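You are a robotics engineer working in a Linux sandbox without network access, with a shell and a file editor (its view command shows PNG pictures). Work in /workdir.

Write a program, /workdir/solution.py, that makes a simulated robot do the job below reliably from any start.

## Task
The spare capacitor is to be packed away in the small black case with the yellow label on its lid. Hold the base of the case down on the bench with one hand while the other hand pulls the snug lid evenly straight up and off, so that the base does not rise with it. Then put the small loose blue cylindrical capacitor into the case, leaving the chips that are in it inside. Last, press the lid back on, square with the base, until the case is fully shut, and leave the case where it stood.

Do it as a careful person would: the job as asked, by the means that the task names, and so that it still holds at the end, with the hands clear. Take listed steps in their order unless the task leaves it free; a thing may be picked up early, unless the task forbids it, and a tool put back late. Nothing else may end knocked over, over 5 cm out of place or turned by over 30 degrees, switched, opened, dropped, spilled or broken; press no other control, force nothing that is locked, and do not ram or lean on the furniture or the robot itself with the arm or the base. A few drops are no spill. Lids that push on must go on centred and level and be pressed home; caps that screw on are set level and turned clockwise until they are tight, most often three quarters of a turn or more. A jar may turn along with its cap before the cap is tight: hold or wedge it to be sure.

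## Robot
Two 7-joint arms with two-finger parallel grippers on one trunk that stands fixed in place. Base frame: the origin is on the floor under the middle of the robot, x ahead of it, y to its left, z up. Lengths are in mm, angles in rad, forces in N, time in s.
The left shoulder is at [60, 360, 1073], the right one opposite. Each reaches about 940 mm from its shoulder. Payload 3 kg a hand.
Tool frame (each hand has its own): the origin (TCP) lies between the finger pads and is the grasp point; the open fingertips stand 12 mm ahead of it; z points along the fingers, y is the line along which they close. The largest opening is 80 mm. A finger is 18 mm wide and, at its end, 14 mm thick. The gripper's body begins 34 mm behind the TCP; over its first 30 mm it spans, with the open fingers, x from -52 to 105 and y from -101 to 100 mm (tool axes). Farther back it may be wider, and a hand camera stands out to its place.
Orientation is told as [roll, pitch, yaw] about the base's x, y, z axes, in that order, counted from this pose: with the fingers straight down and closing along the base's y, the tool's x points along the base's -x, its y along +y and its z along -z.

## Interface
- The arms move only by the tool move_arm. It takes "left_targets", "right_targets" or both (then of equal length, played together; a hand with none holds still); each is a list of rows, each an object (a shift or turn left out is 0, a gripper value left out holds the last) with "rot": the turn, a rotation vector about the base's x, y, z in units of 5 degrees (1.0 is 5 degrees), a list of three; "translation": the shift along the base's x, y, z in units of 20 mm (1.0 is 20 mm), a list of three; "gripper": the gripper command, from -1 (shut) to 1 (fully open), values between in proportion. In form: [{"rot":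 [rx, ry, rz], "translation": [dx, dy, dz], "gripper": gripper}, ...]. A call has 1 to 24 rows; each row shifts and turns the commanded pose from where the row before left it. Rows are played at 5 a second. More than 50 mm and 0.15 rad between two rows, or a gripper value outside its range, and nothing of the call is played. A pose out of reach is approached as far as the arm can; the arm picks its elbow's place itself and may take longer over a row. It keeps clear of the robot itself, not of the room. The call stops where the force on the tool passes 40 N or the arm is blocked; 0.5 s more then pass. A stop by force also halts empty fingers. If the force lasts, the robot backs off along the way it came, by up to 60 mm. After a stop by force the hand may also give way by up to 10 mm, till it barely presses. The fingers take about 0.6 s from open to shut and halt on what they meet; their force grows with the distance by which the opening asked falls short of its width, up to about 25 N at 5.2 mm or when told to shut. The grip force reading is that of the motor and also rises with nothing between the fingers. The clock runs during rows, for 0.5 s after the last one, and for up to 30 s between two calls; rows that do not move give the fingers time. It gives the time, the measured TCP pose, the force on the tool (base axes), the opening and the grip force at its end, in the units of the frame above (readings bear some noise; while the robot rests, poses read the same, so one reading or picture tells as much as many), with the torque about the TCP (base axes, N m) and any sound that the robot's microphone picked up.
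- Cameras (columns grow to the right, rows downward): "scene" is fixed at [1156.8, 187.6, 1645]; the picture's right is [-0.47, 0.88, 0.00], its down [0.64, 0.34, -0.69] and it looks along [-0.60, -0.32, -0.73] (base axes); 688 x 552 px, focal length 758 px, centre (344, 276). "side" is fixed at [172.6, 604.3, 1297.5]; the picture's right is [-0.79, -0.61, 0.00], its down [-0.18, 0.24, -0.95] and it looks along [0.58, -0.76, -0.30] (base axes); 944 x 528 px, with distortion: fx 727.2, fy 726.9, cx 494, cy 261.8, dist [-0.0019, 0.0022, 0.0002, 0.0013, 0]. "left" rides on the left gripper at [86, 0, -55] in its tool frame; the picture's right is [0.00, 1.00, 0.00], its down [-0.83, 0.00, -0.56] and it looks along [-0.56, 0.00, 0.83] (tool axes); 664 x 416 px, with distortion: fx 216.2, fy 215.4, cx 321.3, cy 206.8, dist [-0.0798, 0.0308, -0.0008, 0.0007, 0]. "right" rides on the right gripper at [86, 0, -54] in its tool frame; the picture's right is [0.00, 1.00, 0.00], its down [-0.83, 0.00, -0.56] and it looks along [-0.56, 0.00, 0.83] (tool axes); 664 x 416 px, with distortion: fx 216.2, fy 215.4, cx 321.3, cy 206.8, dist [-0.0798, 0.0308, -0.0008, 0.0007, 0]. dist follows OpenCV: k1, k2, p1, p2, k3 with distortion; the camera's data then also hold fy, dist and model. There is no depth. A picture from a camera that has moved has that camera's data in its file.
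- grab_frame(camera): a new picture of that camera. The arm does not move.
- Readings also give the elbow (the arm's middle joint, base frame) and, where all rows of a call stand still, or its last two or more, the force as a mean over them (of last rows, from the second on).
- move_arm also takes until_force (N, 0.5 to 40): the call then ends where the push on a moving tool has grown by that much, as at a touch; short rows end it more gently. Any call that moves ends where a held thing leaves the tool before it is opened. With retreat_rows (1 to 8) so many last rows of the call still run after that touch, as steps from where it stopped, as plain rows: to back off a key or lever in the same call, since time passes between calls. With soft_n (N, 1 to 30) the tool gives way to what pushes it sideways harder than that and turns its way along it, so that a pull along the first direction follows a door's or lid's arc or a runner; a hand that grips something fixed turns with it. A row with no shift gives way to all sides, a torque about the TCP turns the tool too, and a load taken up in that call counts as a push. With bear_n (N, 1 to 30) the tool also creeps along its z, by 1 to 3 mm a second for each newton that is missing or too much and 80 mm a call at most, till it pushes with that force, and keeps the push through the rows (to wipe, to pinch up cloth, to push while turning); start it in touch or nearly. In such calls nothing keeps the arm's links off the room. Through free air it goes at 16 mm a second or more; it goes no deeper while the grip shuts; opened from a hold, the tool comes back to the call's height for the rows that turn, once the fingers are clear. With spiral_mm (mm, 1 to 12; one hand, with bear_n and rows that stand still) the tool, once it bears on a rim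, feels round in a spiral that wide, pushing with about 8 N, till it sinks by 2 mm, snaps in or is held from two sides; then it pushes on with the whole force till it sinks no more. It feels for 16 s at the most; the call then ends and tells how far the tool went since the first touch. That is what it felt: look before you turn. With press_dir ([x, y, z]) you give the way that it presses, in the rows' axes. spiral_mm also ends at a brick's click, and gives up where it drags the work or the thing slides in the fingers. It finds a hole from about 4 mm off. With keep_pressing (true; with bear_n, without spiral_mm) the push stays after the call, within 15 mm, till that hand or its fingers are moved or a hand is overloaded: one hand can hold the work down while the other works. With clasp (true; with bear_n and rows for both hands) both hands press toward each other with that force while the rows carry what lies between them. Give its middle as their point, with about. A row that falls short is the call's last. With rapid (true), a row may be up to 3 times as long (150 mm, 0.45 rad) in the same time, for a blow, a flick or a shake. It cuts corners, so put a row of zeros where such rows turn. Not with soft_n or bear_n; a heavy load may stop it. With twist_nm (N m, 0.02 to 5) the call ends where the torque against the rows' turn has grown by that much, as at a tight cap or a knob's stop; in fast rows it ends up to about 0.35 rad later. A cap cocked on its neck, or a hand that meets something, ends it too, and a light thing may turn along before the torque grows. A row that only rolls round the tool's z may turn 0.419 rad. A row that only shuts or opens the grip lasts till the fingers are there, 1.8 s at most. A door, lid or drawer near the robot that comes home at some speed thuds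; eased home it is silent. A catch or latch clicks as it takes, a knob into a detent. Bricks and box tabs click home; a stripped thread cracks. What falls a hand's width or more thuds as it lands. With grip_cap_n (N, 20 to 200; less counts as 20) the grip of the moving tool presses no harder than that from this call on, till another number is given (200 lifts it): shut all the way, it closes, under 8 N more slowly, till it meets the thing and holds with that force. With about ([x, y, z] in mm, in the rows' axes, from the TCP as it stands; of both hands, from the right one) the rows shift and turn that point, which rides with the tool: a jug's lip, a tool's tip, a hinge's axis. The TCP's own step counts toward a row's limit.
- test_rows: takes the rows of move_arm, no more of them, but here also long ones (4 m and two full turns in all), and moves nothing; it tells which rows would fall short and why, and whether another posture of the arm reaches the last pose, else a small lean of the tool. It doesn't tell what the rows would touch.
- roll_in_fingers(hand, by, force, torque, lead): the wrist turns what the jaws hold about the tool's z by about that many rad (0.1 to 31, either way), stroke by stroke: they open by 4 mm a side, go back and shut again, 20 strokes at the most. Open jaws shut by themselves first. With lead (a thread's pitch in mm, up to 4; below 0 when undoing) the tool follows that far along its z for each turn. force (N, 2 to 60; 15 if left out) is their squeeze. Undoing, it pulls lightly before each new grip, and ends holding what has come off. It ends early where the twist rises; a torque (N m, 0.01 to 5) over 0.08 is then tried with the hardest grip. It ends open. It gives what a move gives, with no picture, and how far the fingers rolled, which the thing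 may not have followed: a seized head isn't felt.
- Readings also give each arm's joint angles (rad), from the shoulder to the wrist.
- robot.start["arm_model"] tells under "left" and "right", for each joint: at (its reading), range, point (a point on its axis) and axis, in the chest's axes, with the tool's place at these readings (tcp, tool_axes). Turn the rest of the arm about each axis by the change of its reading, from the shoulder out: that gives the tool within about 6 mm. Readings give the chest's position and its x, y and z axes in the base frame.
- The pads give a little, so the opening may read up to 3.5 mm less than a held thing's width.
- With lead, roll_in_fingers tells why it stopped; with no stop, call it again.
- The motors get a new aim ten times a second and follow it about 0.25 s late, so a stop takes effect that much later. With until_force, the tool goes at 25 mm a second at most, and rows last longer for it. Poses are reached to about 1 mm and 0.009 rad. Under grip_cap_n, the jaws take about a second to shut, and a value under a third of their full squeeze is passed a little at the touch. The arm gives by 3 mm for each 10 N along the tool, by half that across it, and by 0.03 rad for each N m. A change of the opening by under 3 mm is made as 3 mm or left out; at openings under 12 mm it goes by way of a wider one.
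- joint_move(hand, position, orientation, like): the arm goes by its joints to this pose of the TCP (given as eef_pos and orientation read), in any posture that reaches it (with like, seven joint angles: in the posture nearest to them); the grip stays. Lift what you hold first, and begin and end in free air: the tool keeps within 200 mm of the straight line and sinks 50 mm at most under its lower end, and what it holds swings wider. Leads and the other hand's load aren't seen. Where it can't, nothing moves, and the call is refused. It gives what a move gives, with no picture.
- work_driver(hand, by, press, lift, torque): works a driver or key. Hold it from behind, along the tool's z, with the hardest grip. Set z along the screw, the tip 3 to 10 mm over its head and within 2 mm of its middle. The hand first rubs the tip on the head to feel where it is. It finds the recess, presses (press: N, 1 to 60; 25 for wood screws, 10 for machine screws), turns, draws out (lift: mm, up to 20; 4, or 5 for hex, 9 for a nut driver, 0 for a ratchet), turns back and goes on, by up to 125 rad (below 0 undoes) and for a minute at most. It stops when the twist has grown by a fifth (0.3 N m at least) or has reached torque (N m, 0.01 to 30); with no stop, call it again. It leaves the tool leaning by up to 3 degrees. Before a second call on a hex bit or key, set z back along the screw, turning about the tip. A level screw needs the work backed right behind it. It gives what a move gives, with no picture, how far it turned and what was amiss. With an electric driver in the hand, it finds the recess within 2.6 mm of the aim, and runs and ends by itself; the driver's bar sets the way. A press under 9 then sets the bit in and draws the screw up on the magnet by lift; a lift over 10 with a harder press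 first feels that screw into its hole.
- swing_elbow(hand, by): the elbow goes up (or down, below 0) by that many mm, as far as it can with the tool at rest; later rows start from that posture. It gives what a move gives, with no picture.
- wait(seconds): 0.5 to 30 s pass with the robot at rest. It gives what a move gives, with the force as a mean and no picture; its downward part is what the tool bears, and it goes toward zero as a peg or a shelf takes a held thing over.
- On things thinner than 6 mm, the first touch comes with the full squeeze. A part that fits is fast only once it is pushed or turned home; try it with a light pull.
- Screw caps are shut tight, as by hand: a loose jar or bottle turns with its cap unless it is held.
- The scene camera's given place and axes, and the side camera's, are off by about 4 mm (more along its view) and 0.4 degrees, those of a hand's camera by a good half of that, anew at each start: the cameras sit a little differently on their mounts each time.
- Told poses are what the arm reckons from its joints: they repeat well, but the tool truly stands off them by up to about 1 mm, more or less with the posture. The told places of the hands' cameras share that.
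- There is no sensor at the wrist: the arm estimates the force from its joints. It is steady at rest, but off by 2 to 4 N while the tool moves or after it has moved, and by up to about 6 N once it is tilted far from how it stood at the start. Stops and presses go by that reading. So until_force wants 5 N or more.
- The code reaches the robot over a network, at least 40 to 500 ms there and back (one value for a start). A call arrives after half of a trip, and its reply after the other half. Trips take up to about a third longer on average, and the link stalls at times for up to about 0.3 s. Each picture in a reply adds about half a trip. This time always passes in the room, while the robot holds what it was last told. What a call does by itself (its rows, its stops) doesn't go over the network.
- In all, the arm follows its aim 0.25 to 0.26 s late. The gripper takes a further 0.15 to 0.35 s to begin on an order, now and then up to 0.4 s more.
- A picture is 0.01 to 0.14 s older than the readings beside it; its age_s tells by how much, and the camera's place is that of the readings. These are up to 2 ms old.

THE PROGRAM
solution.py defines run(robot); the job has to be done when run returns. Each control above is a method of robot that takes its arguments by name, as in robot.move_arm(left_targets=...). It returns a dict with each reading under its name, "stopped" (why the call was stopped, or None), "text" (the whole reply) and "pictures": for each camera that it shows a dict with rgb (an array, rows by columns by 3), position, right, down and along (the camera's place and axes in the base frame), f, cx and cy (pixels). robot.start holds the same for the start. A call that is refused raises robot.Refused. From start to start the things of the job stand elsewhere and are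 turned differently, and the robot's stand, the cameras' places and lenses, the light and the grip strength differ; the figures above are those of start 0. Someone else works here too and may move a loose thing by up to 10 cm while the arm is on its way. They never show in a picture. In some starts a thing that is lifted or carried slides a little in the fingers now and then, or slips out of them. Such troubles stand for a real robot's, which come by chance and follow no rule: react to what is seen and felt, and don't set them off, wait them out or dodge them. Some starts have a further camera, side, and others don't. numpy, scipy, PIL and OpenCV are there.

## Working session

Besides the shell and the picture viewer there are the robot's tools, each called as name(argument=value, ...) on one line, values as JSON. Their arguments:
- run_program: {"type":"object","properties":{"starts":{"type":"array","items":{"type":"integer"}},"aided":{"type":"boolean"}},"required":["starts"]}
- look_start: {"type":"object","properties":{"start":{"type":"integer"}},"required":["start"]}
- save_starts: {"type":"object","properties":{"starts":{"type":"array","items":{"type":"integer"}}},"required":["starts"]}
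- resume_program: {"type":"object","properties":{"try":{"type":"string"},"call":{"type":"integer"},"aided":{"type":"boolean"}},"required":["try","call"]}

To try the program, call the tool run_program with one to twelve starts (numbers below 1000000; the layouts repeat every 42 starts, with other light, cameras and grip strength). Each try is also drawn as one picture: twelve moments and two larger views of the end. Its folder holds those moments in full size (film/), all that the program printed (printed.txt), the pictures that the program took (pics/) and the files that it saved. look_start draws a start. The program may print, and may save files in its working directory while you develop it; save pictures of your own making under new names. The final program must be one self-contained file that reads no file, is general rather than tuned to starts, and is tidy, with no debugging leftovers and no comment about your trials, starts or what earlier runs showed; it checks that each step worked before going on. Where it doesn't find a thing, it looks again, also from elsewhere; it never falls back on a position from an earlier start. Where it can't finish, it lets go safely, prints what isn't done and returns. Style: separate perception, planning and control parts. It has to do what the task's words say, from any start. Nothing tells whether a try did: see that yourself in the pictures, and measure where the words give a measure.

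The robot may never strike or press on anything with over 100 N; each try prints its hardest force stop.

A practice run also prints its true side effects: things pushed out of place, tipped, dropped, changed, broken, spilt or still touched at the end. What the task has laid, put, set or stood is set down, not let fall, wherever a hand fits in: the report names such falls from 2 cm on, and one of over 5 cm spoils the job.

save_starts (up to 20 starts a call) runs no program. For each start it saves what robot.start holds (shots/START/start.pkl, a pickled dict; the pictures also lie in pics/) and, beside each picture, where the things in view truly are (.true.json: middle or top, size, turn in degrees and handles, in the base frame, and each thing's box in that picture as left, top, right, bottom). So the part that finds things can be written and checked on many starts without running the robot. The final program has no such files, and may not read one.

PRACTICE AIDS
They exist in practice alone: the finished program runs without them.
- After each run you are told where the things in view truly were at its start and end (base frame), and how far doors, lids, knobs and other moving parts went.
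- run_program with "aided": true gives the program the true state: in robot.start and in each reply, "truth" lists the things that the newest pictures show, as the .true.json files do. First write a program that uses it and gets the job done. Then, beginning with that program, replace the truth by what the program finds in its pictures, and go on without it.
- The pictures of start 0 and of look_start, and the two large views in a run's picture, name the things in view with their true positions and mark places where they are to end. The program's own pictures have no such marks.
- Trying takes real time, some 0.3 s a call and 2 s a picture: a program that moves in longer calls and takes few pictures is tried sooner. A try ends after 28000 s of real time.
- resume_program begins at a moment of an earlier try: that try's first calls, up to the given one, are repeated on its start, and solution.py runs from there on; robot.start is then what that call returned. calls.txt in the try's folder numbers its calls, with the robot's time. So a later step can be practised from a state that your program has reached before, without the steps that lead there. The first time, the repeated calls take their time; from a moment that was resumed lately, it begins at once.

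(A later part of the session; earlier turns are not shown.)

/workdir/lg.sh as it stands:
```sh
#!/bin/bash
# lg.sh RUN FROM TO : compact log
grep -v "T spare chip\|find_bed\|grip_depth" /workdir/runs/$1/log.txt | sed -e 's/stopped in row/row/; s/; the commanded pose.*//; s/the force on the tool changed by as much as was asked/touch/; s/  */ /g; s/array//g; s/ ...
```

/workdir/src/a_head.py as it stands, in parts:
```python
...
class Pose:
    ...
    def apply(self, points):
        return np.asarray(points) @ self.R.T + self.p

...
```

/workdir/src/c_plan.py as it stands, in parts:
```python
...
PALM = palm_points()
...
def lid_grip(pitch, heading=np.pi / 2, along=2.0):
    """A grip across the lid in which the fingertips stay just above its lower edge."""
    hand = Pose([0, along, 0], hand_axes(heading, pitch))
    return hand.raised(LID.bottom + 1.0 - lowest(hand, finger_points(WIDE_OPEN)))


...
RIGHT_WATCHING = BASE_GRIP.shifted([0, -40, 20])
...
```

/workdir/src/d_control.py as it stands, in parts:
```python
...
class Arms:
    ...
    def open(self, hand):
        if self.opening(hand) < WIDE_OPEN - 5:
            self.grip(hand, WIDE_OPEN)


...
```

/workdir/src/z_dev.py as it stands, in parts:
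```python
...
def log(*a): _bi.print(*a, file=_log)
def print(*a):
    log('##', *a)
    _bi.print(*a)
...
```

```bash
cd /workdir && for s in 19; do wc -l runs/019_start$s/log.txt; ./lg.sh 019_start$s 1 200 170; done
```

```text
153 runs/019_start19/log.txt
## Trying emulation {'lid_out': 35, 'noside': 1}
 T black chip case [729. 99. 870. 0. 0.]
 T spare capacitor [777. 2. 855. 0. 0.]
 T chip case lid [729. 99. 896. 0. 0.]
 ~ find_case [729.94 98.69 849.45] rot [-0. -0. 0.18] [1. 1. 0.84]
 #4 t5 travel<hop | L [730.0, 160.4, 1005.9] Fz0.3 o80.0 g0.1 | R [700.7, -47.1, 975.0] Fz-1.2 o80.0 g0.2
 ~ confirm [729.94 98.69 849.45] -> [728.53 98.94 848.94] rot [ 0. -0. 0.07] [1. 0.99 0.82]
 ~ find_capacitors [(([783.87, 2.29]), 177, 0)]
 #8 t8 grip<grip_case | L [730.0, 160.4, 1006.0] Fz0.4 o24.2 g0.1
 #9 t9 travel<grip_case | L [728.9, 100.7, 932.4] Fz-1.4 o24.2 g0.0 | R [712.8, -11.8, 909.9] Fz-3.1 o80.0 g0.0
 #10 t11 settle<grip_case | L [728.1, 101.0, 924.7] Fz-1.5 o24.2 g0.1
 #11 t13 lift<grip_case | L [728.3, 101.0, 917.2] Fz-0.9 o24.2 g0.6 STOP: row 8 (left hand): touch
 #12 t14 lift<grip_case | L [728.1, 101.1, 924.8] Fz-0.8 o24.2 g0.1
 #13 t16 grip<open | L [728.0, 101.0, 924.9] Fz0.1 o79.5 g0.1
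 ~ confirm [728.53 98.94 850.22] -> [728.4 99.07 850.14] rot [0. 0. 0.06] [1. 0.96]
 #16 t18 settle<grip_case | L [727.9, 100.9, 906.1] Fz1.2 o79.5 g0.0
 #17 t20 grip<grip_case | L [727.9, 100.9, 906.1] Fz1.4 o57.0 g44.6
 #18 t21 travel<hold_base | R [728.5, 17.7, 886.4] Fz-2.7 o80.0 g0.1
 #19 t24 settle<hold_base | R [728.7, 52.8, 875.9] Fz-3.9 o80.0 g0.0
 #20 t26 grip<hold_base | R [728.4, 53.1, 876.1] Fz-1.3 o56.5 g44.5
 #21 t27 lift<pull_lid | R [728.5, 53.2, 876.1] Fz3.5 o56.5 g43.9
 #22 t28 lift<pull_lid | R [728.6, 53.3, 876.0] Fz7.0 o56.5 g43.8
 #23 t28 lift<pull_lid | R [728.7, 53.3, 876.0] Fz10.3 o56.5 g44.1
 #24 t29 lift<pull_lid | R [728.9, 53.5, 875.9] Fz15.8 o56.5 g43.3
 #25 t30 lift<pull_lid | L [728.6, 101.3, 906.0] Fz-2.0 o57.0 g43.7
 #26 t32 lift<pull_lid | L [728.0, 101.0, 910.8] Fz-1.5 o57.0 g44.4 TEXT: heard: pop
 T chip case lid [728. 99. 901. 0. 0.]
 #27 t33 pull_lid<open_case | L [728.0, 101.2, 920.3] Fz-1.3 o57.0 g44.0
 T chip case lid [728. 99. 910. 0. 0.]
 #28 t34 lift<pull_lid | R [728.8, 53.0, 875.8] Fz-1.2 o56.5 g43.8
 #29 t35 grip<open | R [728.8, 53.0, 875.8] Fz-2.2 o80.0 g0.1
 #30 t36 travel<release_base | R [728.1, 13.2, 896.6] Fz-3.6 o80.0 g0.1
 #31 t37 travel<carry_lid | L [728.4, 133.6, 919.5] Fz-0.7 o57.0 g43.4
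 T chip case lid [728. 132. 910. 0. 0.]
 #32 t38 travel<carry_lid | L [728.0, 134.4, 919.7] Fz-0.9 o67.0 g0.0
 T chip case lid [728. 133. 896. 0. 0.]
 #33 t40 travel<carry_lid | L [728.0, 134.4, 919.7] Fz-0.8 o0.0 g33.9
## Trying again: a move was cut short: emulated drop.
 #34 t41 grip<open | L [728.0, 134.4, 919.6] Fz-0.8 o80.0 g0.0
 #35 t43 travel<withdraw | L [728.2, 194.6, 1019.8] Fz-0.8 o80.0 g0.1
 ~ find_loose_lid [727.94 134.37 895.24] rot [-0.2 0.05 0.16] [1. 0.97 0.9 ]
 ~ find_loose_lid [727.89 134.41 895.24] rot [-0.28 0. 0.17] [1. 0.97 0.92]
 #42 t47 travel<hop | R [728.8, -116.9, 985.6] Fz-2.0 o80.0 g0.2
 #43 t49 travel<hop | L [728.1, 134.1, 965.1] Fz0.8 o80.0 g0.1
 #47 t52 settle<take_lid | L [727.5, 134.0, 929.0] Fz-0.6 o80.0 g0.0
 #48 t53 settle<take_lid | L [727.7, 132.7, 930.1] Fz0.3 o80.0 g0.2
 #52 t56 settle<take_lid | L [728.0, 133.3, 906.0] Fz-0.4 o80.0 g0.0
 #53 t58 grip<take_lid | L [727.5, 132.9, 906.1] Fz-0.2 o57.0 g44.2
 #54 t59 travel<carry_lid | L [727.7, 132.6, 919.9] Fz-0.2 o57.0 g43.8
 T chip case lid [728. 133. 910. 0. 0.]
 #55 t62 travel<carry_lid | L [727.9, 274.1, 886.1] Fz-0.8 o57.0 g44.1
 T chip case lid [728. 274. 876. 0. 0.]
 ~ find_held_lid [727.83 274.27 876.82] rot [ 0.21 0.1 -0.09] change [-0.6 0.33 1.02] [0.93 0.8 0.78]
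 #59 t64 travel<hop | R [728.7, -27.0, 975.9] Fz-2.7 o80.0 g0.1
 #60 t65 travel<watch_base | R [729.0, 13.1, 896.1] Fz-3.9 o80.0 g0.1
 ~ find_base [728.96 99.24 850.32] rot [-0. -0. 0.18] [1. 0.69 0.29]
 ~ lies_in_case False
 #64 test every row is in reach
 #65 t71 travel<hop | R [757.1, 6.4, 965.7] Fz-0.3 o80.0 g0.0
 #66 t76 travel<hop | R [782.1, 1.2, 952.5] Fz1.0 o80.0 g0.2
 #67 t77 grip<take_capacitor | R [782.0, 1.2, 952.3] Fz0.9 o24.5 g0.1
 ~ find_again (([783.73, 2.41]), 177, '', np.float64(1.0), '')
 #69 t81 settle<take_capacitor | R [783.1, 1.9, 903.9] Fz-0.3 o24.5 g0.1
 ~ find_again (([783.55, 2.63]), 178, '', np.float64(2.0), '')
 #71 t83 settle<take_capacitor | R [782.6, 2.2, 876.3] Fz0.9 o24.5 g0.0
 ~ find_again (([783.61, 2.42]), 182, '', np.float64(3.0), '')
 #73 t86 settle<take_capacitor | R [782.4, 2.8, 863.5] Fz1.8 o24.5 g0.2
 #74 t87 settle<take_capacitor | R [782.4, 2.6, 863.4] Fz-0.3 o24.5 g0.1 STOP: row 2 (right hand): touch
 #75 t89 grip<take_capacitor | R [782.3, 2.6, 863.7] Fz-1.5 o8.8 g22.6
 T spare capacitor [773. 3. 855. -6. 8.]
 #76 t90 travel<lay_capacitor | R [771.8, 24.1, 910.1] Fz0.2 o7.0 g0.0 STOP: row 5 (right hand): the held thing left the tool
 T spare capacitor [765. 8. 855. -6. 34.]
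## Trying again: a move was cut short: row 5 (right hand): the held thing left the tool
 #77 t96 travel<hop | R [749.7, -2.2, 972.1] Fz-1.1 o7.0 g0.1
 #78 t100 travel<hop | R [730.9, -24.8, 977.9] Fz-2.6 o7.0 g0.1
 #79 t102 travel<watch_base | R [729.3, 12.5, 896.4] Fz-3.0 o7.0 g0.0
 ~ find_base [728.96 99.15 850.4 ] rot [-0. -0. 0.15] [1. 0.68 0.34]
 ~ lies_in_case False
 ~ find_capacitors [(([772.87, 6.98]), 354, -1)]
 #86 test every row is in reach
 #87 t108 travel<hop | R [751.2, 10.8, 965.0] Fz-2.5 o7.0 g0.0
 #88 t113 travel<hop | R [770.0, 8.5, 954.7] Fz-0.6 o7.0 g0.1
 #89 t114 grip<take_capacitor | R [770.0, 8.5, 954.7] Fz-0.4 o24.0 g0.0
 ~ find_again (([773.13, 7.66]), 173, '', np.float64(1.0), '')
 #91 t118 settle<take_capacitor | R [772.4, 7.8, 906.7] Fz-0.3 o24.0 g0.0
 ~ find_again (([772.65, 7.66]), 174, '', np.float64(2.0), '')
 #93 t120 settle<take_capacitor | R [772.1, 7.2, 878.3] Fz1.5 o24.0 g0.1
 ~ find_again (([773.89, 7.65]), 176, '', np.float64(3.0), '')
 #95 t122 settle<take_capacitor | R [772.9, 7.8, 864.8] Fz1.0 o24.0 g0.0
 #96 t124 grip<take_capacitor | R [773.0, 7.8, 864.9] Fz1.1 o8.8 g27.0
 T spare capacitor [765. 8. 855. -4. 32.]
 #97 t126 travel<lay_capacitor | R [731.3, 100.5, 910.9] Fz-0.3 o8.8 g26.8
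 T spare capacitor [724. 100. 901. 0. 35.]
 ~ find_base [729.39 99.08 850.54] rot [-0. -0. 0.17] [0.89 0.86 0.45]
 #101 t129 settle<lay_capacitor | R [731.4, 100.4, 897.5] Fz-0.5 o8.8 g26.7
 T spare capacitor [724. 100. 887. 0. 35.]
 #102 t130 grip<lay_capacitor | R [731.4, 100.3, 897.5] Fz-0.3 o16.8 g0.2
 T spare capacitor [720. 101. 883. 3. 34.]
 #103 t131 travel<lay_capacitor | R [731.2, 100.2, 928.1] Fz-0.7 o16.8 g0.0
 #104 t137 travel<hop | R [731.7, 30.5, 971.9] Fz-1.9 o16.8 g0.2
 #105 t142 travel<hop | R [731.6, -26.1, 978.8] Fz-3.3 o16.8 g0.0
 #106 t143 travel<watch_base | R [729.6, 13.2, 895.7] Fz-4.7 o16.8 g0.1
 ~ find_base [729.03 99.21 850.47] rot [-0. -0. 0.17] [1. 0.68 0.31]
 ~ lies_in_case True
 #110 t145 travel<carry_lid | L [729.0, 212.9, 920.1] Fz0.3 o57.0 g44.2
 T chip case lid [729. 213. 910. 0. 0.]
 ~ find_held_lid [728.85 213.8 910.71] rot [ 0.04 -0.07 0.12] change [ 0.16 0.58 -0.11] [1. 0.8 0.6]
 #114 t146 travel<carry_lid | L [728.2, 212.1, 920.1] Fz0.7 o57.0 g44.0
 ~ find_base [729. 99.15 850.45] rot [-0. -0. 0.16] [1. 0.69 0.31]
 #118 t149 travel<carry_lid | L [729.5, 98.2, 919.3] Fz0.5 o47.0 g0.1
 T black chip case [739. 99. 870. 0. 0.]
 T spare capacitor [737. 100. 883. 1. 34.]
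 T chip case lid [739. 99. 897. 0. 0.]
## Trying again: the lid has slipped out of the fingers.
 #119 t150 grip<open | L [729.6, 98.3, 919.4] Fz0.4 o80.0 g0.1
 T black chip case [741. 99. 870. 0. 0.]
 T spare capacitor [746. 100. 883. 0. 34.]
 T chip case lid [741. 99. 897. -1. 0.]
 #120 t152 travel<withdraw | L [729.7, 158.4, 1020.2] Fz-0.1 o80.0 g0.1
 ~ find_loose_lid [741.07 100.15 897.11] rot [-0. 0.05 -0.37] [0.92 0.89 0.81]
## Trying again: the left hand cannot get at the lid.
 ~ find_loose_lid [741.04 100.15 897.11] rot [ 0.03 -0.02 -0.36] [0.92 0.89 0.81]
## Trying again: the left hand cannot get at the lid.
 ~ find_loose_lid [741.04 100.16 897.1 ] rot [ 0.04 -0. -0.36] [0.92 0.89 0.81]
## Trying again: the left hand cannot get at the lid.
 ~ find_loose_lid [741.06 100.21 897.1 ] rot [-0.01 -0. -0.37] [0.92 0.89 0.81]
## Trying again: the left hand cannot get at the lid.
 ~ find_loose_lid [741.04 100.18 897.09] rot [ 0.04 -0.03 -0.37] [0.92 0.89 0.81]
## Trying again: the left hand cannot get at the lid.
 ~ find_loose_lid [741.05 100.14 897.09] rot [ 0.03 -0. -0.36] [0.92 0.89 0.81]
## Trying again: the left hand cannot get at the lid.
 ~ find_loose_lid [741.05 100.15 897.11] rot [ 0.04 0.04 -0.37] [0.92 0.89 0.81]
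 #142 t161 lift<let_go | L [729.8, 158.3, 1019.9] Fz-0.3 o80.0 g0.0
 #143 t162 lift<let_go | R [729.4, 13.2, 965.5] Fz-3.5 o16.8 g0.0
## Not done: pressing the lid back on; leaving the case where it stood (the left hand cannot get at the lid).
```

```bash
cd /workdir && for s in 22 24; do echo == $s; grep -n "##" runs/019_start$s/log.txt | cut -c1-150; done; ./lg.sh 019_start24 1 40 170
```

```text
== 22
1:## Trying emulation {'lid_out': 110, 'noside': 1}
41:## Trying again: a move was cut short: emulated drop.
53:## Trying again: the left hand did not get round the lid.
139:## The capacitor is in the case, and the case is shut where it stood.
== 24
1:## Trying emulation {'lid_back': 55}
93:## Trying again: the left hand did not get round the lid.
124:## Trying again: a move was cut short: emulated drop.
167:## The capacitor is in the case, and the case is shut where it stood.
## Trying emulation {'lid_back': 55}
 T black chip case [829. 149. 870. 0. 0.]
 T spare capacitor [832. -10. 855. 6. 0.]
 T chip case lid [829. 149. 896. 0. 0.]
 ~ find_case [826.79 146.09 848.38] rot [-0. -0. -0.12] [1. 1. 0.98 0.66]
 #5 t6 travel<hop | L [827.0, 208.2, 1004.1] Fz-0.5 o80.0 g0.0 | R [797.5, -0.9, 974.6] Fz-0.1 o80.0 g0.0
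 ~ confirm [826.79 146.09 848.38] -> [828.42 149.05 849.13] rot [-0. 0. -0.08] [1. 1. 0.99 0.98]
 ~ find_capacitors [(([839.54, -9.33]), 186, 0)]
 #10 t10 grip<grip_case | L [827.1, 208.2, 1004.2] Fz-1.2 o24.6 g0.1
 #11 t12 travel<grip_case | L [828.4, 150.5, 932.6] Fz-0.7 o24.6 g0.1 | R [813.2, 38.3, 910.5] Fz2.4 o80.0 g0.0
 #12 t14 settle<grip_case | L [828.8, 151.7, 924.5] Fz-0.9 o24.6 g0.1
 #13 t16 lift<grip_case | L [828.3, 151.9, 916.5] Fz-0.8 o24.6 g0.0 STOP: row 9 (left hand): touch
 #14 t17 lift<grip_case | L [828.1, 151.9, 923.8] Fz-1.1 o24.6 g0.1
 #15 t19 grip<open | L [828.2, 151.9, 923.9] Fz-1.1 o80.0 g0.0
 ~ confirm [828.42 149.05 849.49] -> [828.32 149.11 849.48] rot [-0. 0. -0.04] [1. 0.96]
 #18 t22 settle<grip_case | L [828.6, 150.6, 906.2] Fz0.1 o80.0 g0.1
 #19 t23 settle<grip_case | L [827.7, 150.5, 905.3] Fz0.2 o80.0 g0.1
 #20 t25 grip<grip_case | L [827.8, 151.3, 905.0] Fz-0.3 o57.3 g28.1
 #21 t29 settle<slide_case | L [790.4, 151.2, 905.1] Fz-2.1 o57.3 g27.5
 T black chip case [791. 150. 870. 0. 0.]
 T chip case lid [791. 150. 896. 0. 0.]
 #22 t30 travel<hold_base | R [790.4, 67.8, 885.4] Fz0.9 o80.0 g0.0
 #23 t33 settle<hold_base | R [791.2, 103.2, 875.1] Fz2.0 o80.0 g0.0
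 #24 t35 grip<hold_base | R [791.1, 103.2, 875.3] Fz2.0 o56.6 g28.3
 #25 t36 lift<pull_lid | R [791.1, 103.2, 875.2] Fz5.1 o56.6 g27.4
 #26 t37 lift<pull_lid | R [791.3, 103.3, 875.2] Fz9.6 o56.6 g28.3
 #27 t38 lift<pull_lid | R [791.5, 103.4, 875.2] Fz12.0 o56.6 g27.8
 #28 t39 lift<pull_lid | R [791.6, 103.5, 875.1] Fz17.7 o56.6 g28.1
 #29 t40 lift<pull_lid | L [790.5, 151.2, 905.4] Fz-3.6 o57.3 g27.4
 #30 t42 lift<pull_lid | L [789.5, 150.5, 909.2] Fz0.3 o57.3 g28.5 TEXT: heard: pop
 T chip case lid [790. 149. 900. 0. 0.]
 #31 t43 pull_lid<open_case | L [791.1, 151.5, 919.4] Fz-2.6 o57.3 g28.0
 T chip case lid [791. 150. 910. 0. 0.]
 #32 t44 lift<pull_lid | R [790.8, 103.2, 875.5] Fz2.9 o56.6 g28.2
 #33 t46 grip<open | R [790.8, 103.2, 875.5] Fz2.6 o79.7 g0.0
 #34 t47 travel<release_base | R [790.6, 63.0, 895.9] Fz1.4 o79.7 g0.1
 #35 t50 travel<carry_lid | L [790.2, 325.7, 885.4] Fz0.2 o57.0 g26.9
 T chip case lid [791. 324. 869. 0. 1.]
 ~ find_held_lid [790.48 324.12 869.25] rot [0.56 0.11 0.28] change [-0.32 1.07 -6.63] [0.68 0.65 0.48 0.41]
 #40 t53 settle<set_lid_down | L [790.9, 322.2, 874.9] Fz-0.3 o57.0 g26.9
```

```bash
cd /workdir && ./lg.sh 019_start24 40 135 150 | grep -v "find_again\|take_capacitor\|lay_capacitor"; echo; ./lg.sh 019_start22 34 62 150
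```

```text
 #40 t53 settle<set_lid_down | L [790.9, 322.2, 874.9] Fz-0.3 o57.0 g26.9
 T chip case lid [791. 321. 859. 0. 4.]
 #41 t54 grip<open | L [790.9, 322.2, 874.9] Fz-1.4 o79.7 g0.0
 T chip case lid [791. 321. 856. 0. 0.]
 #42 t57 travel<withdraw | L [790.4, 381.8, 974.9] Fz-1.8 o79.7 g0.1
 #43 t58 travel<hop | L [791.6, 386.1, 1005.8] Fz-0.6 o79.7 g0.2
 ~ find_base [790.61 149.6 849.52] rot [-0. -0. -0.23] [1. 1. 1. 1.]
 ~ lies_in_case False
 #48 test every row is in reach
 #49 t65 travel<hop | R [815.1, 25.0, 964.9] Fz1.4 o79.7 g0.1
 #50 t71 travel<hop | R [838.3, -9.5, 955.1] Fz-0.9 o79.7 g0.0
 T spare capacitor [832. -9. 855. 5. 5.]
 T spare capacitor [789. 151. 900. 6. 16.]
 ~ find_base [790.94 150.03 849.62] rot [-0. -0. -0.21] [0.93 0.92 0.89 0.88]
 T spare capacitor [788. 150. 888. 6. 16.]
 T spare capacitor [788. 149. 886. 6. 16.]
 T spare capacitor [785. 153. 883. -5. 56.]
 #71 t103 travel<hop | R [791.9, 83.8, 971.2] Fz1.3 o16.6 g0.1
 #72 t108 travel<hop | R [791.5, 22.8, 977.9] Fz2.7 o16.6 g0.1
 #73 t110 travel<watch_base | R [790.4, 63.3, 895.0] Fz1.8 o16.6 g0.0
 ~ find_base [790.63 149.69 849.54] rot [-0. -0. -0.2] [1. 1. 1. 1.]
 ~ lies_in_case True
 ~ find_loose_lid [791.17 321.74 855.32] rot [0.08 0.22 0.01] [1. 1. 0.97 0.94]
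 #82 t115 travel<hop | R [790.0, -66.2, 986.0] Fz2.1 o16.6 g0.0
 #83 t117 travel<hop | L [791.4, 322.1, 924.7] Fz-0.9 o79.7 g0.0
 #88 t120 settle<take_lid | L [791.2, 321.2, 910.8] Fz-0.6 o79.7 g0.1 STOP: row 3 (left hand): touch
## Trying again: the left hand did not get round the lid.
 #89 t122 travel<withdraw | L [791.4, 381.7, 1011.3] Fz0.2 o79.7 g0.0
 ~ find_loose_lid [791.26 321.88 855.51] rot [-0.02 0.22 0.08] [1. 0.98 0.97 0.95]
 #94 t125 travel<hop | R [789.9, -66.4, 985.5] Fz1.3 o16.6 g0.0
 #95 t127 travel<hop | L [791.3, 321.9, 925.0] Fz1.3 o79.7 g0.0
 #100 t131 settle<take_lid | L [791.0, 321.6, 889.6] Fz0.7 o79.7 g0.1
 #105 t135 settle<take_lid | L [791.1, 321.7, 866.2] Fz-0.2 o79.7 g0.1
 #106 t137 grip<take_lid | L [791.2, 322.0, 865.8] Fz-0.8 o57.0 g28.1
 #107 t138 travel<carry_lid | L [791.0, 321.8, 920.2] Fz-0.8 o57.0 g27.9
 T chip case lid [791. 321. 910. 0. 0.]
 #108 t140 travel<carry_lid | L [791.0, 263.6, 919.1] Fz0.4 o57.0 g28.2
 T chip case lid [791. 263. 909. 0. 0.]
 ~ find_held_lid [791.38 263.7 909.33] rot [ 0.47 -0.03 -0.17] change [0.4 0.22 0.36] [1. 0.78 0.61 0.37]
 #113 t142 travel<carry_lid | L [790.6, 264.3, 919.2] Fz-0.4 o57.0 g28.4
 #114 t144 travel<hop | R [789.9, 23.9, 975.8] Fz2.8 o16.6 g0.0
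 #115 t146 travel<watch_base | R [790.5, 63.5, 895.0] Fz1.2 o16.6 g0.1
 ~ find_base [790.64 149.51 849.59] rot [-0. -0. -0.21] [1. 1. 0.75 0.29]
 #120 t149 travel<carry_lid | L [790.4, 203.9, 919.1] Fz1.7 o57.0 g26.7
 T chip case lid [791. 203. 903. 0. 0.]
 #121 t150 travel<carry_lid | L [790.5, 204.0, 919.5] Fz1.9 o66.9 g0.0
 T chip case lid [793. 228. 880. 0. 30.]
 #122 t152 travel<carry_lid | L [790.5, 204.0, 919.5] Fz1.9 o0.0 g21.5
## Trying again: a move was cut short: emulated drop.
 #123 t153 grip<open | L [790.5, 204.0, 919.5] Fz1.8 o80.0 g0.0
 #124 t156 travel<withdraw | L [790.9, 263.7, 1019.4] Fz0.5 o80.0 g0.1
 ~ find_loose_lid [792.44 228.28 878.06] rot [-32.06 -0.14 0.56] [0.91 0.87 0.7 0.67]
 #129 t160 travel<hop | R [790.0, -66.8, 986.1] Fz1.4 o16.6 g0.1
 #130 t162 travel<hop | L [792.3, 232.9, 945.4] Fz0.0 o80.0 g0.1
 #135 t166 settle<take_lid | L [792.3, 231.9, 910.0] Fz0.8 o80.0 g0.1
 #140 t170 settle<take_lid | L [792.7, 232.6, 886.2] Fz0.3 o80.0 g0.0
 #141 t172 grip<take_lid | L [792.7, 232.7, 885.8] Fz0.4 o57.0 g27.9
 #142 t174 travel<carry_lid | L [792.4, 205.3, 918.0] Fz-1.0 o57.0 g27.6
 T chip case lid [793. 205. 910. 0. 0.]
 #143 t176 travel<hop | R [790.0, 23.9, 976.0] Fz1.1 o16.6 g0.0
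 #144 t177 travel<watch_base | R [790.2, 63.4, 895.3] Fz2.8 o16.6 g0.1
 ~ find_base [790.04 149.29 849.55] rot [-0. -0. 0.2] [0.68 0.66 0.64 0. ]
 #149 t180 travel<carry_lid | L [789.6, 150.0, 917.9] Fz0.3 o57.0 g27.9
 T chip case lid [790. 149. 910. 0. 1.]
 ~ find_held_lid [789.62 149.23 909.38] rot [ 0.3 -0.43 -0.08] change [-0.19 0.09 -0.45] [0.71 0.7 0.64 0.41]
 #154 t184 settle<press_lid | L [790.4, 150.2, 907.8] Fz-1.3 o57.0 g28.6
 T chip case lid [790. 149. 900. 0. 0.]
 #155 t185 lift<press_lid | L [790.2, 149.9, 904.9] Fz1.0 o57.0 g28.0
 T chip case lid [790. 149. 897. 0. 0.]
 #156 t186 lift<press_lid | L [790.6, 149.8, 904.6] Fz5.2 o57.0 g27.7
 #157 t188 lift<press_lid | L [791.0, 149.8, 904.4] Fz8.3 o57.0 g28.0
 #158 t189 lift<press_lid | L [790.8, 149.7, 903.4] Fz12.1 o57.0 g27.9 TEXT: heard: snap
 #159 t190 lift<press_lid | L [790.9, 149.6, 903.6] Fz1.6 o57.0 g27.6
 #160 t191 travel<leave_case | R [790.8, 23.4, 975.0] Fz1.5 o16.6 g0.0
 #161 t194 settle<slide_case | L [829.2, 149.4, 903.6] Fz0.0 o57.0 g28.6
 T black chip case [829. 149. 870. 0. 0.]
 T spare capacitor [824. 153. 883. -5. 56.]
 T chip case lid [829. 149. 896. 0. 0.]
 #162 t196 grip<open | L [829.2, 149.4, 903.6] Fz0.0 o80.0 g0.1
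 #163 t198 travel<withdraw | L [828.3, 210.0, 1004.0] Fz1.1 o80.0 g0.1

 #29 t35 grip<open | R [778.3, 52.4, 876.4] Fz-1.5 o79.7 g0.1
 #30 t37 travel<release_base | R [777.6, 12.2, 896.7] Fz-0.8 o79.7 g0.0
 #31 t38 travel<carry_lid | L [778.4, 208.3, 920.8] Fz-2.8 o57.2 g23.9
 T chip case lid [778. 207. 910. 0. 0.]
 #32 t39 travel<carry_lid | L [778.4, 208.2, 920.7] Fz-2.6 o67.2 g0.1
 T chip case lid [778. 207. 856. 0. 0.]
 #33 t41 travel<carry_lid | L [778.4, 208.2, 920.7] Fz-2.6 o0.0 g18.0
## Trying again: a move was cut short: emulated drop.
 #34 t42 grip<open | L [778.4, 208.3, 920.7] Fz-2.6 o79.8 g0.0
 #35 t45 travel<withdraw | L [778.5, 268.9, 1020.0] Fz-1.0 o79.8 g0.0
 ~ find_loose_lid [777.37 206.7 855.68] rot [0.31 0.24 0.24] [1. 1. 0.9]
 ~ find_loose_lid [777.33 206.71 855.69] rot [0.35 0.08 0.27] [1. 1. 0.9]
 #42 t48 travel<hop | R [777.6, -117.9, 986.1] Fz-0.7 o79.7 g0.1
 #43 t50 travel<hop | L [777.5, 206.6, 925.6] Fz-0.7 o79.8 g0.0
 #47 t52 settle<take_lid | L [776.5, 206.9, 898.9] Fz-0.8 o79.8 g0.1 STOP: row 4 (left hand): touch
## Trying again: the left hand did not get round the lid.
 #48 t55 travel<withdraw | L [776.5, 267.0, 999.4] Fz-0.9 o79.8 g0.1
 ~ find_loose_lid [777.21 206.84 856.16] rot [0.14 0.2 0.35] [1. 0.95 0.81]
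 #52 t57 travel<hop | R [777.8, -117.7, 986.0] Fz-1.2 o79.7 g0.0
 #53 t58 travel<hop | L [777.3, 206.8, 925.6] Fz-0.4 o79.8 g0.1
 #57 t62 settle<take_lid | L [777.7, 206.5, 889.9] Fz0.2 o79.8 g0.1
 #61 t64 settle<take_lid | L [776.9, 207.1, 866.3] Fz-0.7 o79.8 g0.0
 #62 t65 settle<take_lid | L [777.9, 206.3, 866.1] Fz-0.4 o79.8 g0.1
 #63 t67 grip<take_lid | L [777.9, 206.2, 866.0] Fz-0.4 o57.2 g24.3
 #64 t69 travel<carry_lid | L [777.3, 207.0, 920.1] Fz-1.4 o57.2 g24.3
 T chip case lid [777. 208. 910. 0. 0.]
 #65 t70 travel<carry_lid | L [779.1, 272.6, 886.2] Fz-1.4 o57.2 g24.7
 T chip case lid [779. 273. 876. 0. 1.]
 ~ find_held_lid [778.31 272.53 876.91] rot [-0.65 -0.28 -0.12] change [-0.04 -0.74 0.56] [0.72 0.7 0. ]
```

```bash
cd /workdir && for s in 23 25; do echo == $s; grep -n "##" runs/019_start$s/log.txt | cut -c1-150; n=$(./lg.sh 019_start$s 1 300 | grep -n "left hand): the held" | head -1 | cut -d: -f1); ./lg.sh 019_start$s $((n-12)) $((n+8)) 170; done; grep -h "~ confirm" runs/01[89]*/log.txt | awk 'NR%2==0' | sed 's/  */ /g' | cut -c1-70 | head -0; python3 - <<'E'
import glob,re
d=[]
for f in sorted(glob.glob('/workdir/runs/*/log.txt')):
    L=[l for l in open(f) if '~ confirm' in l]
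    if len(L)>=2:
        a=[float(x) for x in re.findall(r'-?\d+\.?\d*',L[0].split('->')[1].split('rot')[0])]
        b=[float(x) for x in re.findall(r'-?\d+\.?\d*',L[1].split('->')[0])]
        d.append((round(a[2]-850,1),round(b[2]-850,1)))
print(d)
E
```

```text
== 23
1:## Trying emulation {'lid_out': 62}
40:## Trying again: a move was cut short: emulated drop.
105:## Trying again: a move was cut short: stopped in row 5 (left hand): the held thing left the tool; the commanded pose is now the measured one.
146:## The capacitor is in the case, and the case is shut where it stood.
 ~ find_base [729.67 98.55 850.38] rot [-0. -0. -0.43] [0.89 0.89 0.78 0.66]
 #89 t115 settle<lay_capacitor | R [723.6, 99.4, 897.1] Fz0.0 o8.9 g18.3
 T spare capacitor [731. 99. 889. 180. 6.]
 #90 t116 grip<lay_capacitor | R [723.6, 99.4, 897.1] Fz0.0 o16.8 g0.0
 T spare capacitor [ 733. 100. 883. -180. 11.]
 #91 t118 travel<lay_capacitor | R [724.5, 99.3, 927.9] Fz-0.8 o16.8 g0.0
 #92 t118 travel<hop | R [725.1, 99.0, 961.4] Fz-0.6 o16.8 g0.0 TEXT: right hand out of reach, approached as far as the arm can: row 1 (row 1: the arm would meet the othe
 #93 t120 travel<hop | R [722.8, 81.9, 963.2] Fz-0.7 o16.8 g0.0 TEXT: right hand out of reach, approached as far as the arm can: row 6 (row 6: the arm is stretched; short
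 #94 t126 travel<watch_base | R [726.5, 36.7, 920.4] Fz-1.0 o16.8 g0.0
 #95 t129 travel<watch_base | R [729.6, 12.3, 896.8] Fz-1.6 o16.8 g0.1
 ~ find_base [729.65 98.4 850.41] rot [-0. 0. -0.37] [1. 1. 0.63 0.4 ]
 ~ lies_in_case True
 #100 t133 travel<carry_lid | L [730.7, 204.4, 921.7] Fz-1.2 o0.0 g22.1 STOP: row 5 (left hand): the held thing left the tool
 T chip case lid [729. 226. 856. -2. 0.]
## Trying again: a move was cut short: row 5 (left hand): the held thing left the tool
 #101 t134 grip<open | L [730.7, 204.5, 921.4] Fz-1.0 o79.7 g0.0
 #102 t137 travel<withdraw | L [730.9, 264.4, 1022.0] Fz0.0 o79.7 g0.0
 ~ find_loose_lid [729.24 226.98 855.8 ] rot [ 0.2 0.19 -2.07] [1. 1. 0.93 0.7 ]
 #107 t141 travel<hop | R [728.4, -117.7, 986.7] Fz-3.3 o16.8 g0.1
 #108 t143 travel<hop | L [729.1, 226.8, 925.3] Fz1.1 o79.7 g0.0
 #113 t147 settle<take_lid | L [729.2, 226.7, 890.0] Fz0.0 o79.7 g0.2
== 25
1:## Trying emulation {'lid_out': 8}
40:## Trying again: a move was cut short: emulated drop.
102:## Trying again: a move was cut short: stopped in row 5 (left hand): the held thing left the tool; the commanded pose is now the measured one.
144:## The capacitor is in the case, and the case is shut where it stood.
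 #88 t144 travel<lay_capacitor | R [776.2, 97.6, 907.3] Fz1.8 o9.0 g19.0
 ~ find_base [777.15 98.88 850.14] rot [-0. 0. 0.02] [0.83 0.82 0.68 0.44]
 #93 t150 settle<lay_capacitor | R [778.3, 98.2, 897.8] Fz3.1 o9.0 g18.8
 T spare capacitor [778. 98. 889. 6. 15.]
 #94 t152 grip<lay_capacitor | R [778.3, 98.2, 897.9] Fz3.1 o17.0 g0.1
 T spare capacitor [774. 98. 883. 7. 11.]
 #95 t154 travel<lay_capacitor | R [778.8, 99.0, 928.8] Fz0.3 o17.0 g0.0
 #96 t159 travel<hop | R [778.4, 29.5, 972.7] Fz4.4 o17.0 g0.1
 #97 t165 travel<hop | R [778.2, -29.9, 978.5] Fz2.9 o17.0 g0.0
 #98 t167 travel<watch_base | R [777.0, 11.4, 895.3] Fz4.6 o17.0 g0.1
 ~ find_base [777.22 98.01 850.08] rot [-0. 0. 0.07] [1. 1. 0.59 0.3 ]
 ~ lies_in_case True
 #103 t172 travel<carry_lid | L [777.4, 211.5, 919.2] Fz-0.9 o0.0 g22.7 STOP: row 5 (left hand): the held thing left the tool
 T chip case lid [778. 249. 856. 0. 0.]
## Trying again: a move was cut short: row 5 (left hand): the held thing left the tool
 #104 t174 grip<open | L [777.4, 211.6, 919.3] Fz-0.5 o80.0 g0.2
 #105 t177 travel<withdraw | L [777.2, 272.0, 1019.2] Fz-0.1 o80.0 g0.0
 ~ find_loose_lid [777.26 248.19 855.71] rot [0.06 0.01 0.05] [1. 1. 1. 0.]
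 #110 t183 travel<hop | R [777.2, -117.8, 986.5] Fz3.0 o17.0 g0.0
 #111 t185 travel<hop | L [777.1, 248.1, 925.5] Fz-0.5 o80.0 g0.1
 #116 t191 settle<take_lid | L [777.3, 248.1, 889.9] Fz0.2 o80.0 g0.1
[(-2.2, 0.3), (-0.9, 0.1), (0.4, -0.3), (-1.0, 0.7), (-0.3, 0.2), (-2.2, 0.2), (-0.8, 0.6), (-1.7, 0.9), (0.4, -0.1), (-1.5, -0.1), (-2.3, 0.2), (-0.8, 0.2), (-0.0, -0.1), (-1.1, 0.2), (-0.9, 0.6), (1.3, -0.0), (-0.9, -0.5), (-1.6, 0.1)]
```

```bash
cd /workdir && ls runs/019_start22 runs/019_start25; cat runs/019_start22/printed.txt; ls runs | head -40 | tr '\n' ' '; ./lg.sh 019_start23 84 92 400 | grep "out of reach"; grep -h "out of reach" runs/01[89]*/log.txt | sed 's/  */ /g' | cut -c1-420
```

```text
runs/019_start22:
calls.txt
film
film.png
log.txt
pics
printed.txt
solution.py

runs/019_start25:
calls.txt
film
film.png
log.txt
pics
printed.txt
solution.py
Trying again: a move was cut short: emulated drop.
Trying again: the left hand did not get round the lid.
The capacitor is in the case, and the case is shut where it stood.
003_start21 004_start21 005_start21 006_start20 007_start21 008_start21 009_start0 009_start1 009_start2 009_start3 009_start4 009_start5 009_start6 009_start7 009_start8 009_start9 010_start8 010_start9 011_start9 012_start9 013_start9 014_start9 015_start8 016_start8 017_start8 018_start10 018_start11 018_start12 018_start13 018_start14 018_start15 018_start16 018_start17 018_start8 018_start9 019_start18 019_start19 019_start22 019_start23 019_start24  #255 t316 settle<hold_base | R [809.0, 80.5, 877.6] F[0.4, 1.5, 0.3] o0.0 g22.9 TEXT: right hand out of reach, approached as far as the arm can: row 5 (row 5: the arm is stretched; short by 3.0 mm and 0.0 rad)
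 #256 t318 settle<hold_base | R [808.1, 83.5, 875.7] F[1.9, 0.2, 1.4] o0.0 g22.8 TEXT: right hand out of reach, approached as far as the arm can: row 5 (row 5: the arm is stretched; short by 3.0 mm and 0.0 rad)
 #257 t319 settle<hold_base | R [807.6, 84.4, 875.6] F[1.1, -0.4, 0.5] o0.0 g22.7 TEXT: right hand out of reach, approached as far as the arm can: row 3 (row 3: the arm is stretched; short by 3.0 mm and 0.0 rad)
 #92 t118 travel<hop | R [725.1, 99.0, 961.4] F[0.7, 0.2, -0.6] o16.8 g0.0 TEXT: right hand out of reach, approached as far as the arm can: row 1 (row 1: the arm would meet the other arm; short by 3.0 mm and 0.0 rad)
 #93 t120 travel<hop | R [722.8, 81.9, 963.2] F[0.3, 0.5, -0.7] o16.8 g0.0 TEXT: right hand out of reach, approached as far as the arm can: row 6 (row 6: the arm is stretched; short by 2.0 mm and 0.052 rad)
```

```bash
cd /workdir && cat ed.py && cp -r src src_v3 && python3 - <<'E'
import sys
sys.argv=['x']
exec(open('src/a_head.py').read()); exec(open('src/b_see.py').read()); exec(open('src/c_plan.py').read())
for lean in (-20,0,10,20,30,40,50):
  for side in (1,-1):
    g=lid_grip(-side*np.radians(lean), side*np.pi/2, 2.0)
    print(lean, side, g.apply(PALM)[:,1].min().round(), end=' | ')
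  print()
print(RIGHT_WATCHING.apply(PALM)[:,1].max())
E
./lg.sh 019_start23 45 70 130 | grep " L \|lid"
```

```text
A,B,C,D=[f'/workdir/src/{f}.py' for f in ('a_head','b_see','c_plan','d_control')]
Z='/workdir/src/z_dev.py'
def sub(path, old, new):
    s=open(path).read(); assert s.count(old)==1, (s.count(old), old)
    open(path,'w').write(s.replace(old,new))
def between(path, start, end, new):
    s=open(path).read(); i=s.index(start); j=s.index(end,i+1)
    open(path,'w').write(s[:i]+new+s[j:])
-20 1 -101.0 | -20 -1 -125.0 | 
0 1 -50.0 | 0 -1 -108.0 | 
10 1 -41.0 | 10 -1 -95.0 | 
20 1 -31.0 | 20 -1 -78.0 | 
30 1 -21.0 | 30 -1 -59.0 | 
40 1 -9.0 | 40 -1 -41.0 | 
50 1 3.0 | 50 -1 -23.0 | 
-61.18577957323562
 #48 t62 travel<hop | L [729.6, 175.6, 950.2] Fz-0.2 o79.9 g0.0
 #53 t66 settle<take_lid | L [728.8, 176.7, 914.5] Fz1.4 o79.9 g0.0
 #58 t70 settle<take_lid | L [729.2, 176.0, 891.4] Fz-0.5 o79.9 g0.0
 #59 t72 grip<take_lid | L [729.2, 176.0, 891.4] Fz-0.6 o57.1 g30.4
 #60 t74 travel<carry_lid | L [728.6, 147.7, 919.2] Fz-0.2 o57.1 g30.6
 T chip case lid [729. 155. 910. 0. 1.]
 #61 t76 travel<carry_lid | L [728.6, 267.0, 885.6] Fz-0.2 o56.9 g30.6
 T chip case lid [729. 274. 873. 1. 2.]
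 ~ find_held_lid [728.58 274.47 873.95] rot [-2.33 -0.26 0.54] change [ 0.11 -1.98 -2.19] [0.82 0.77 0.74 0. ]
```

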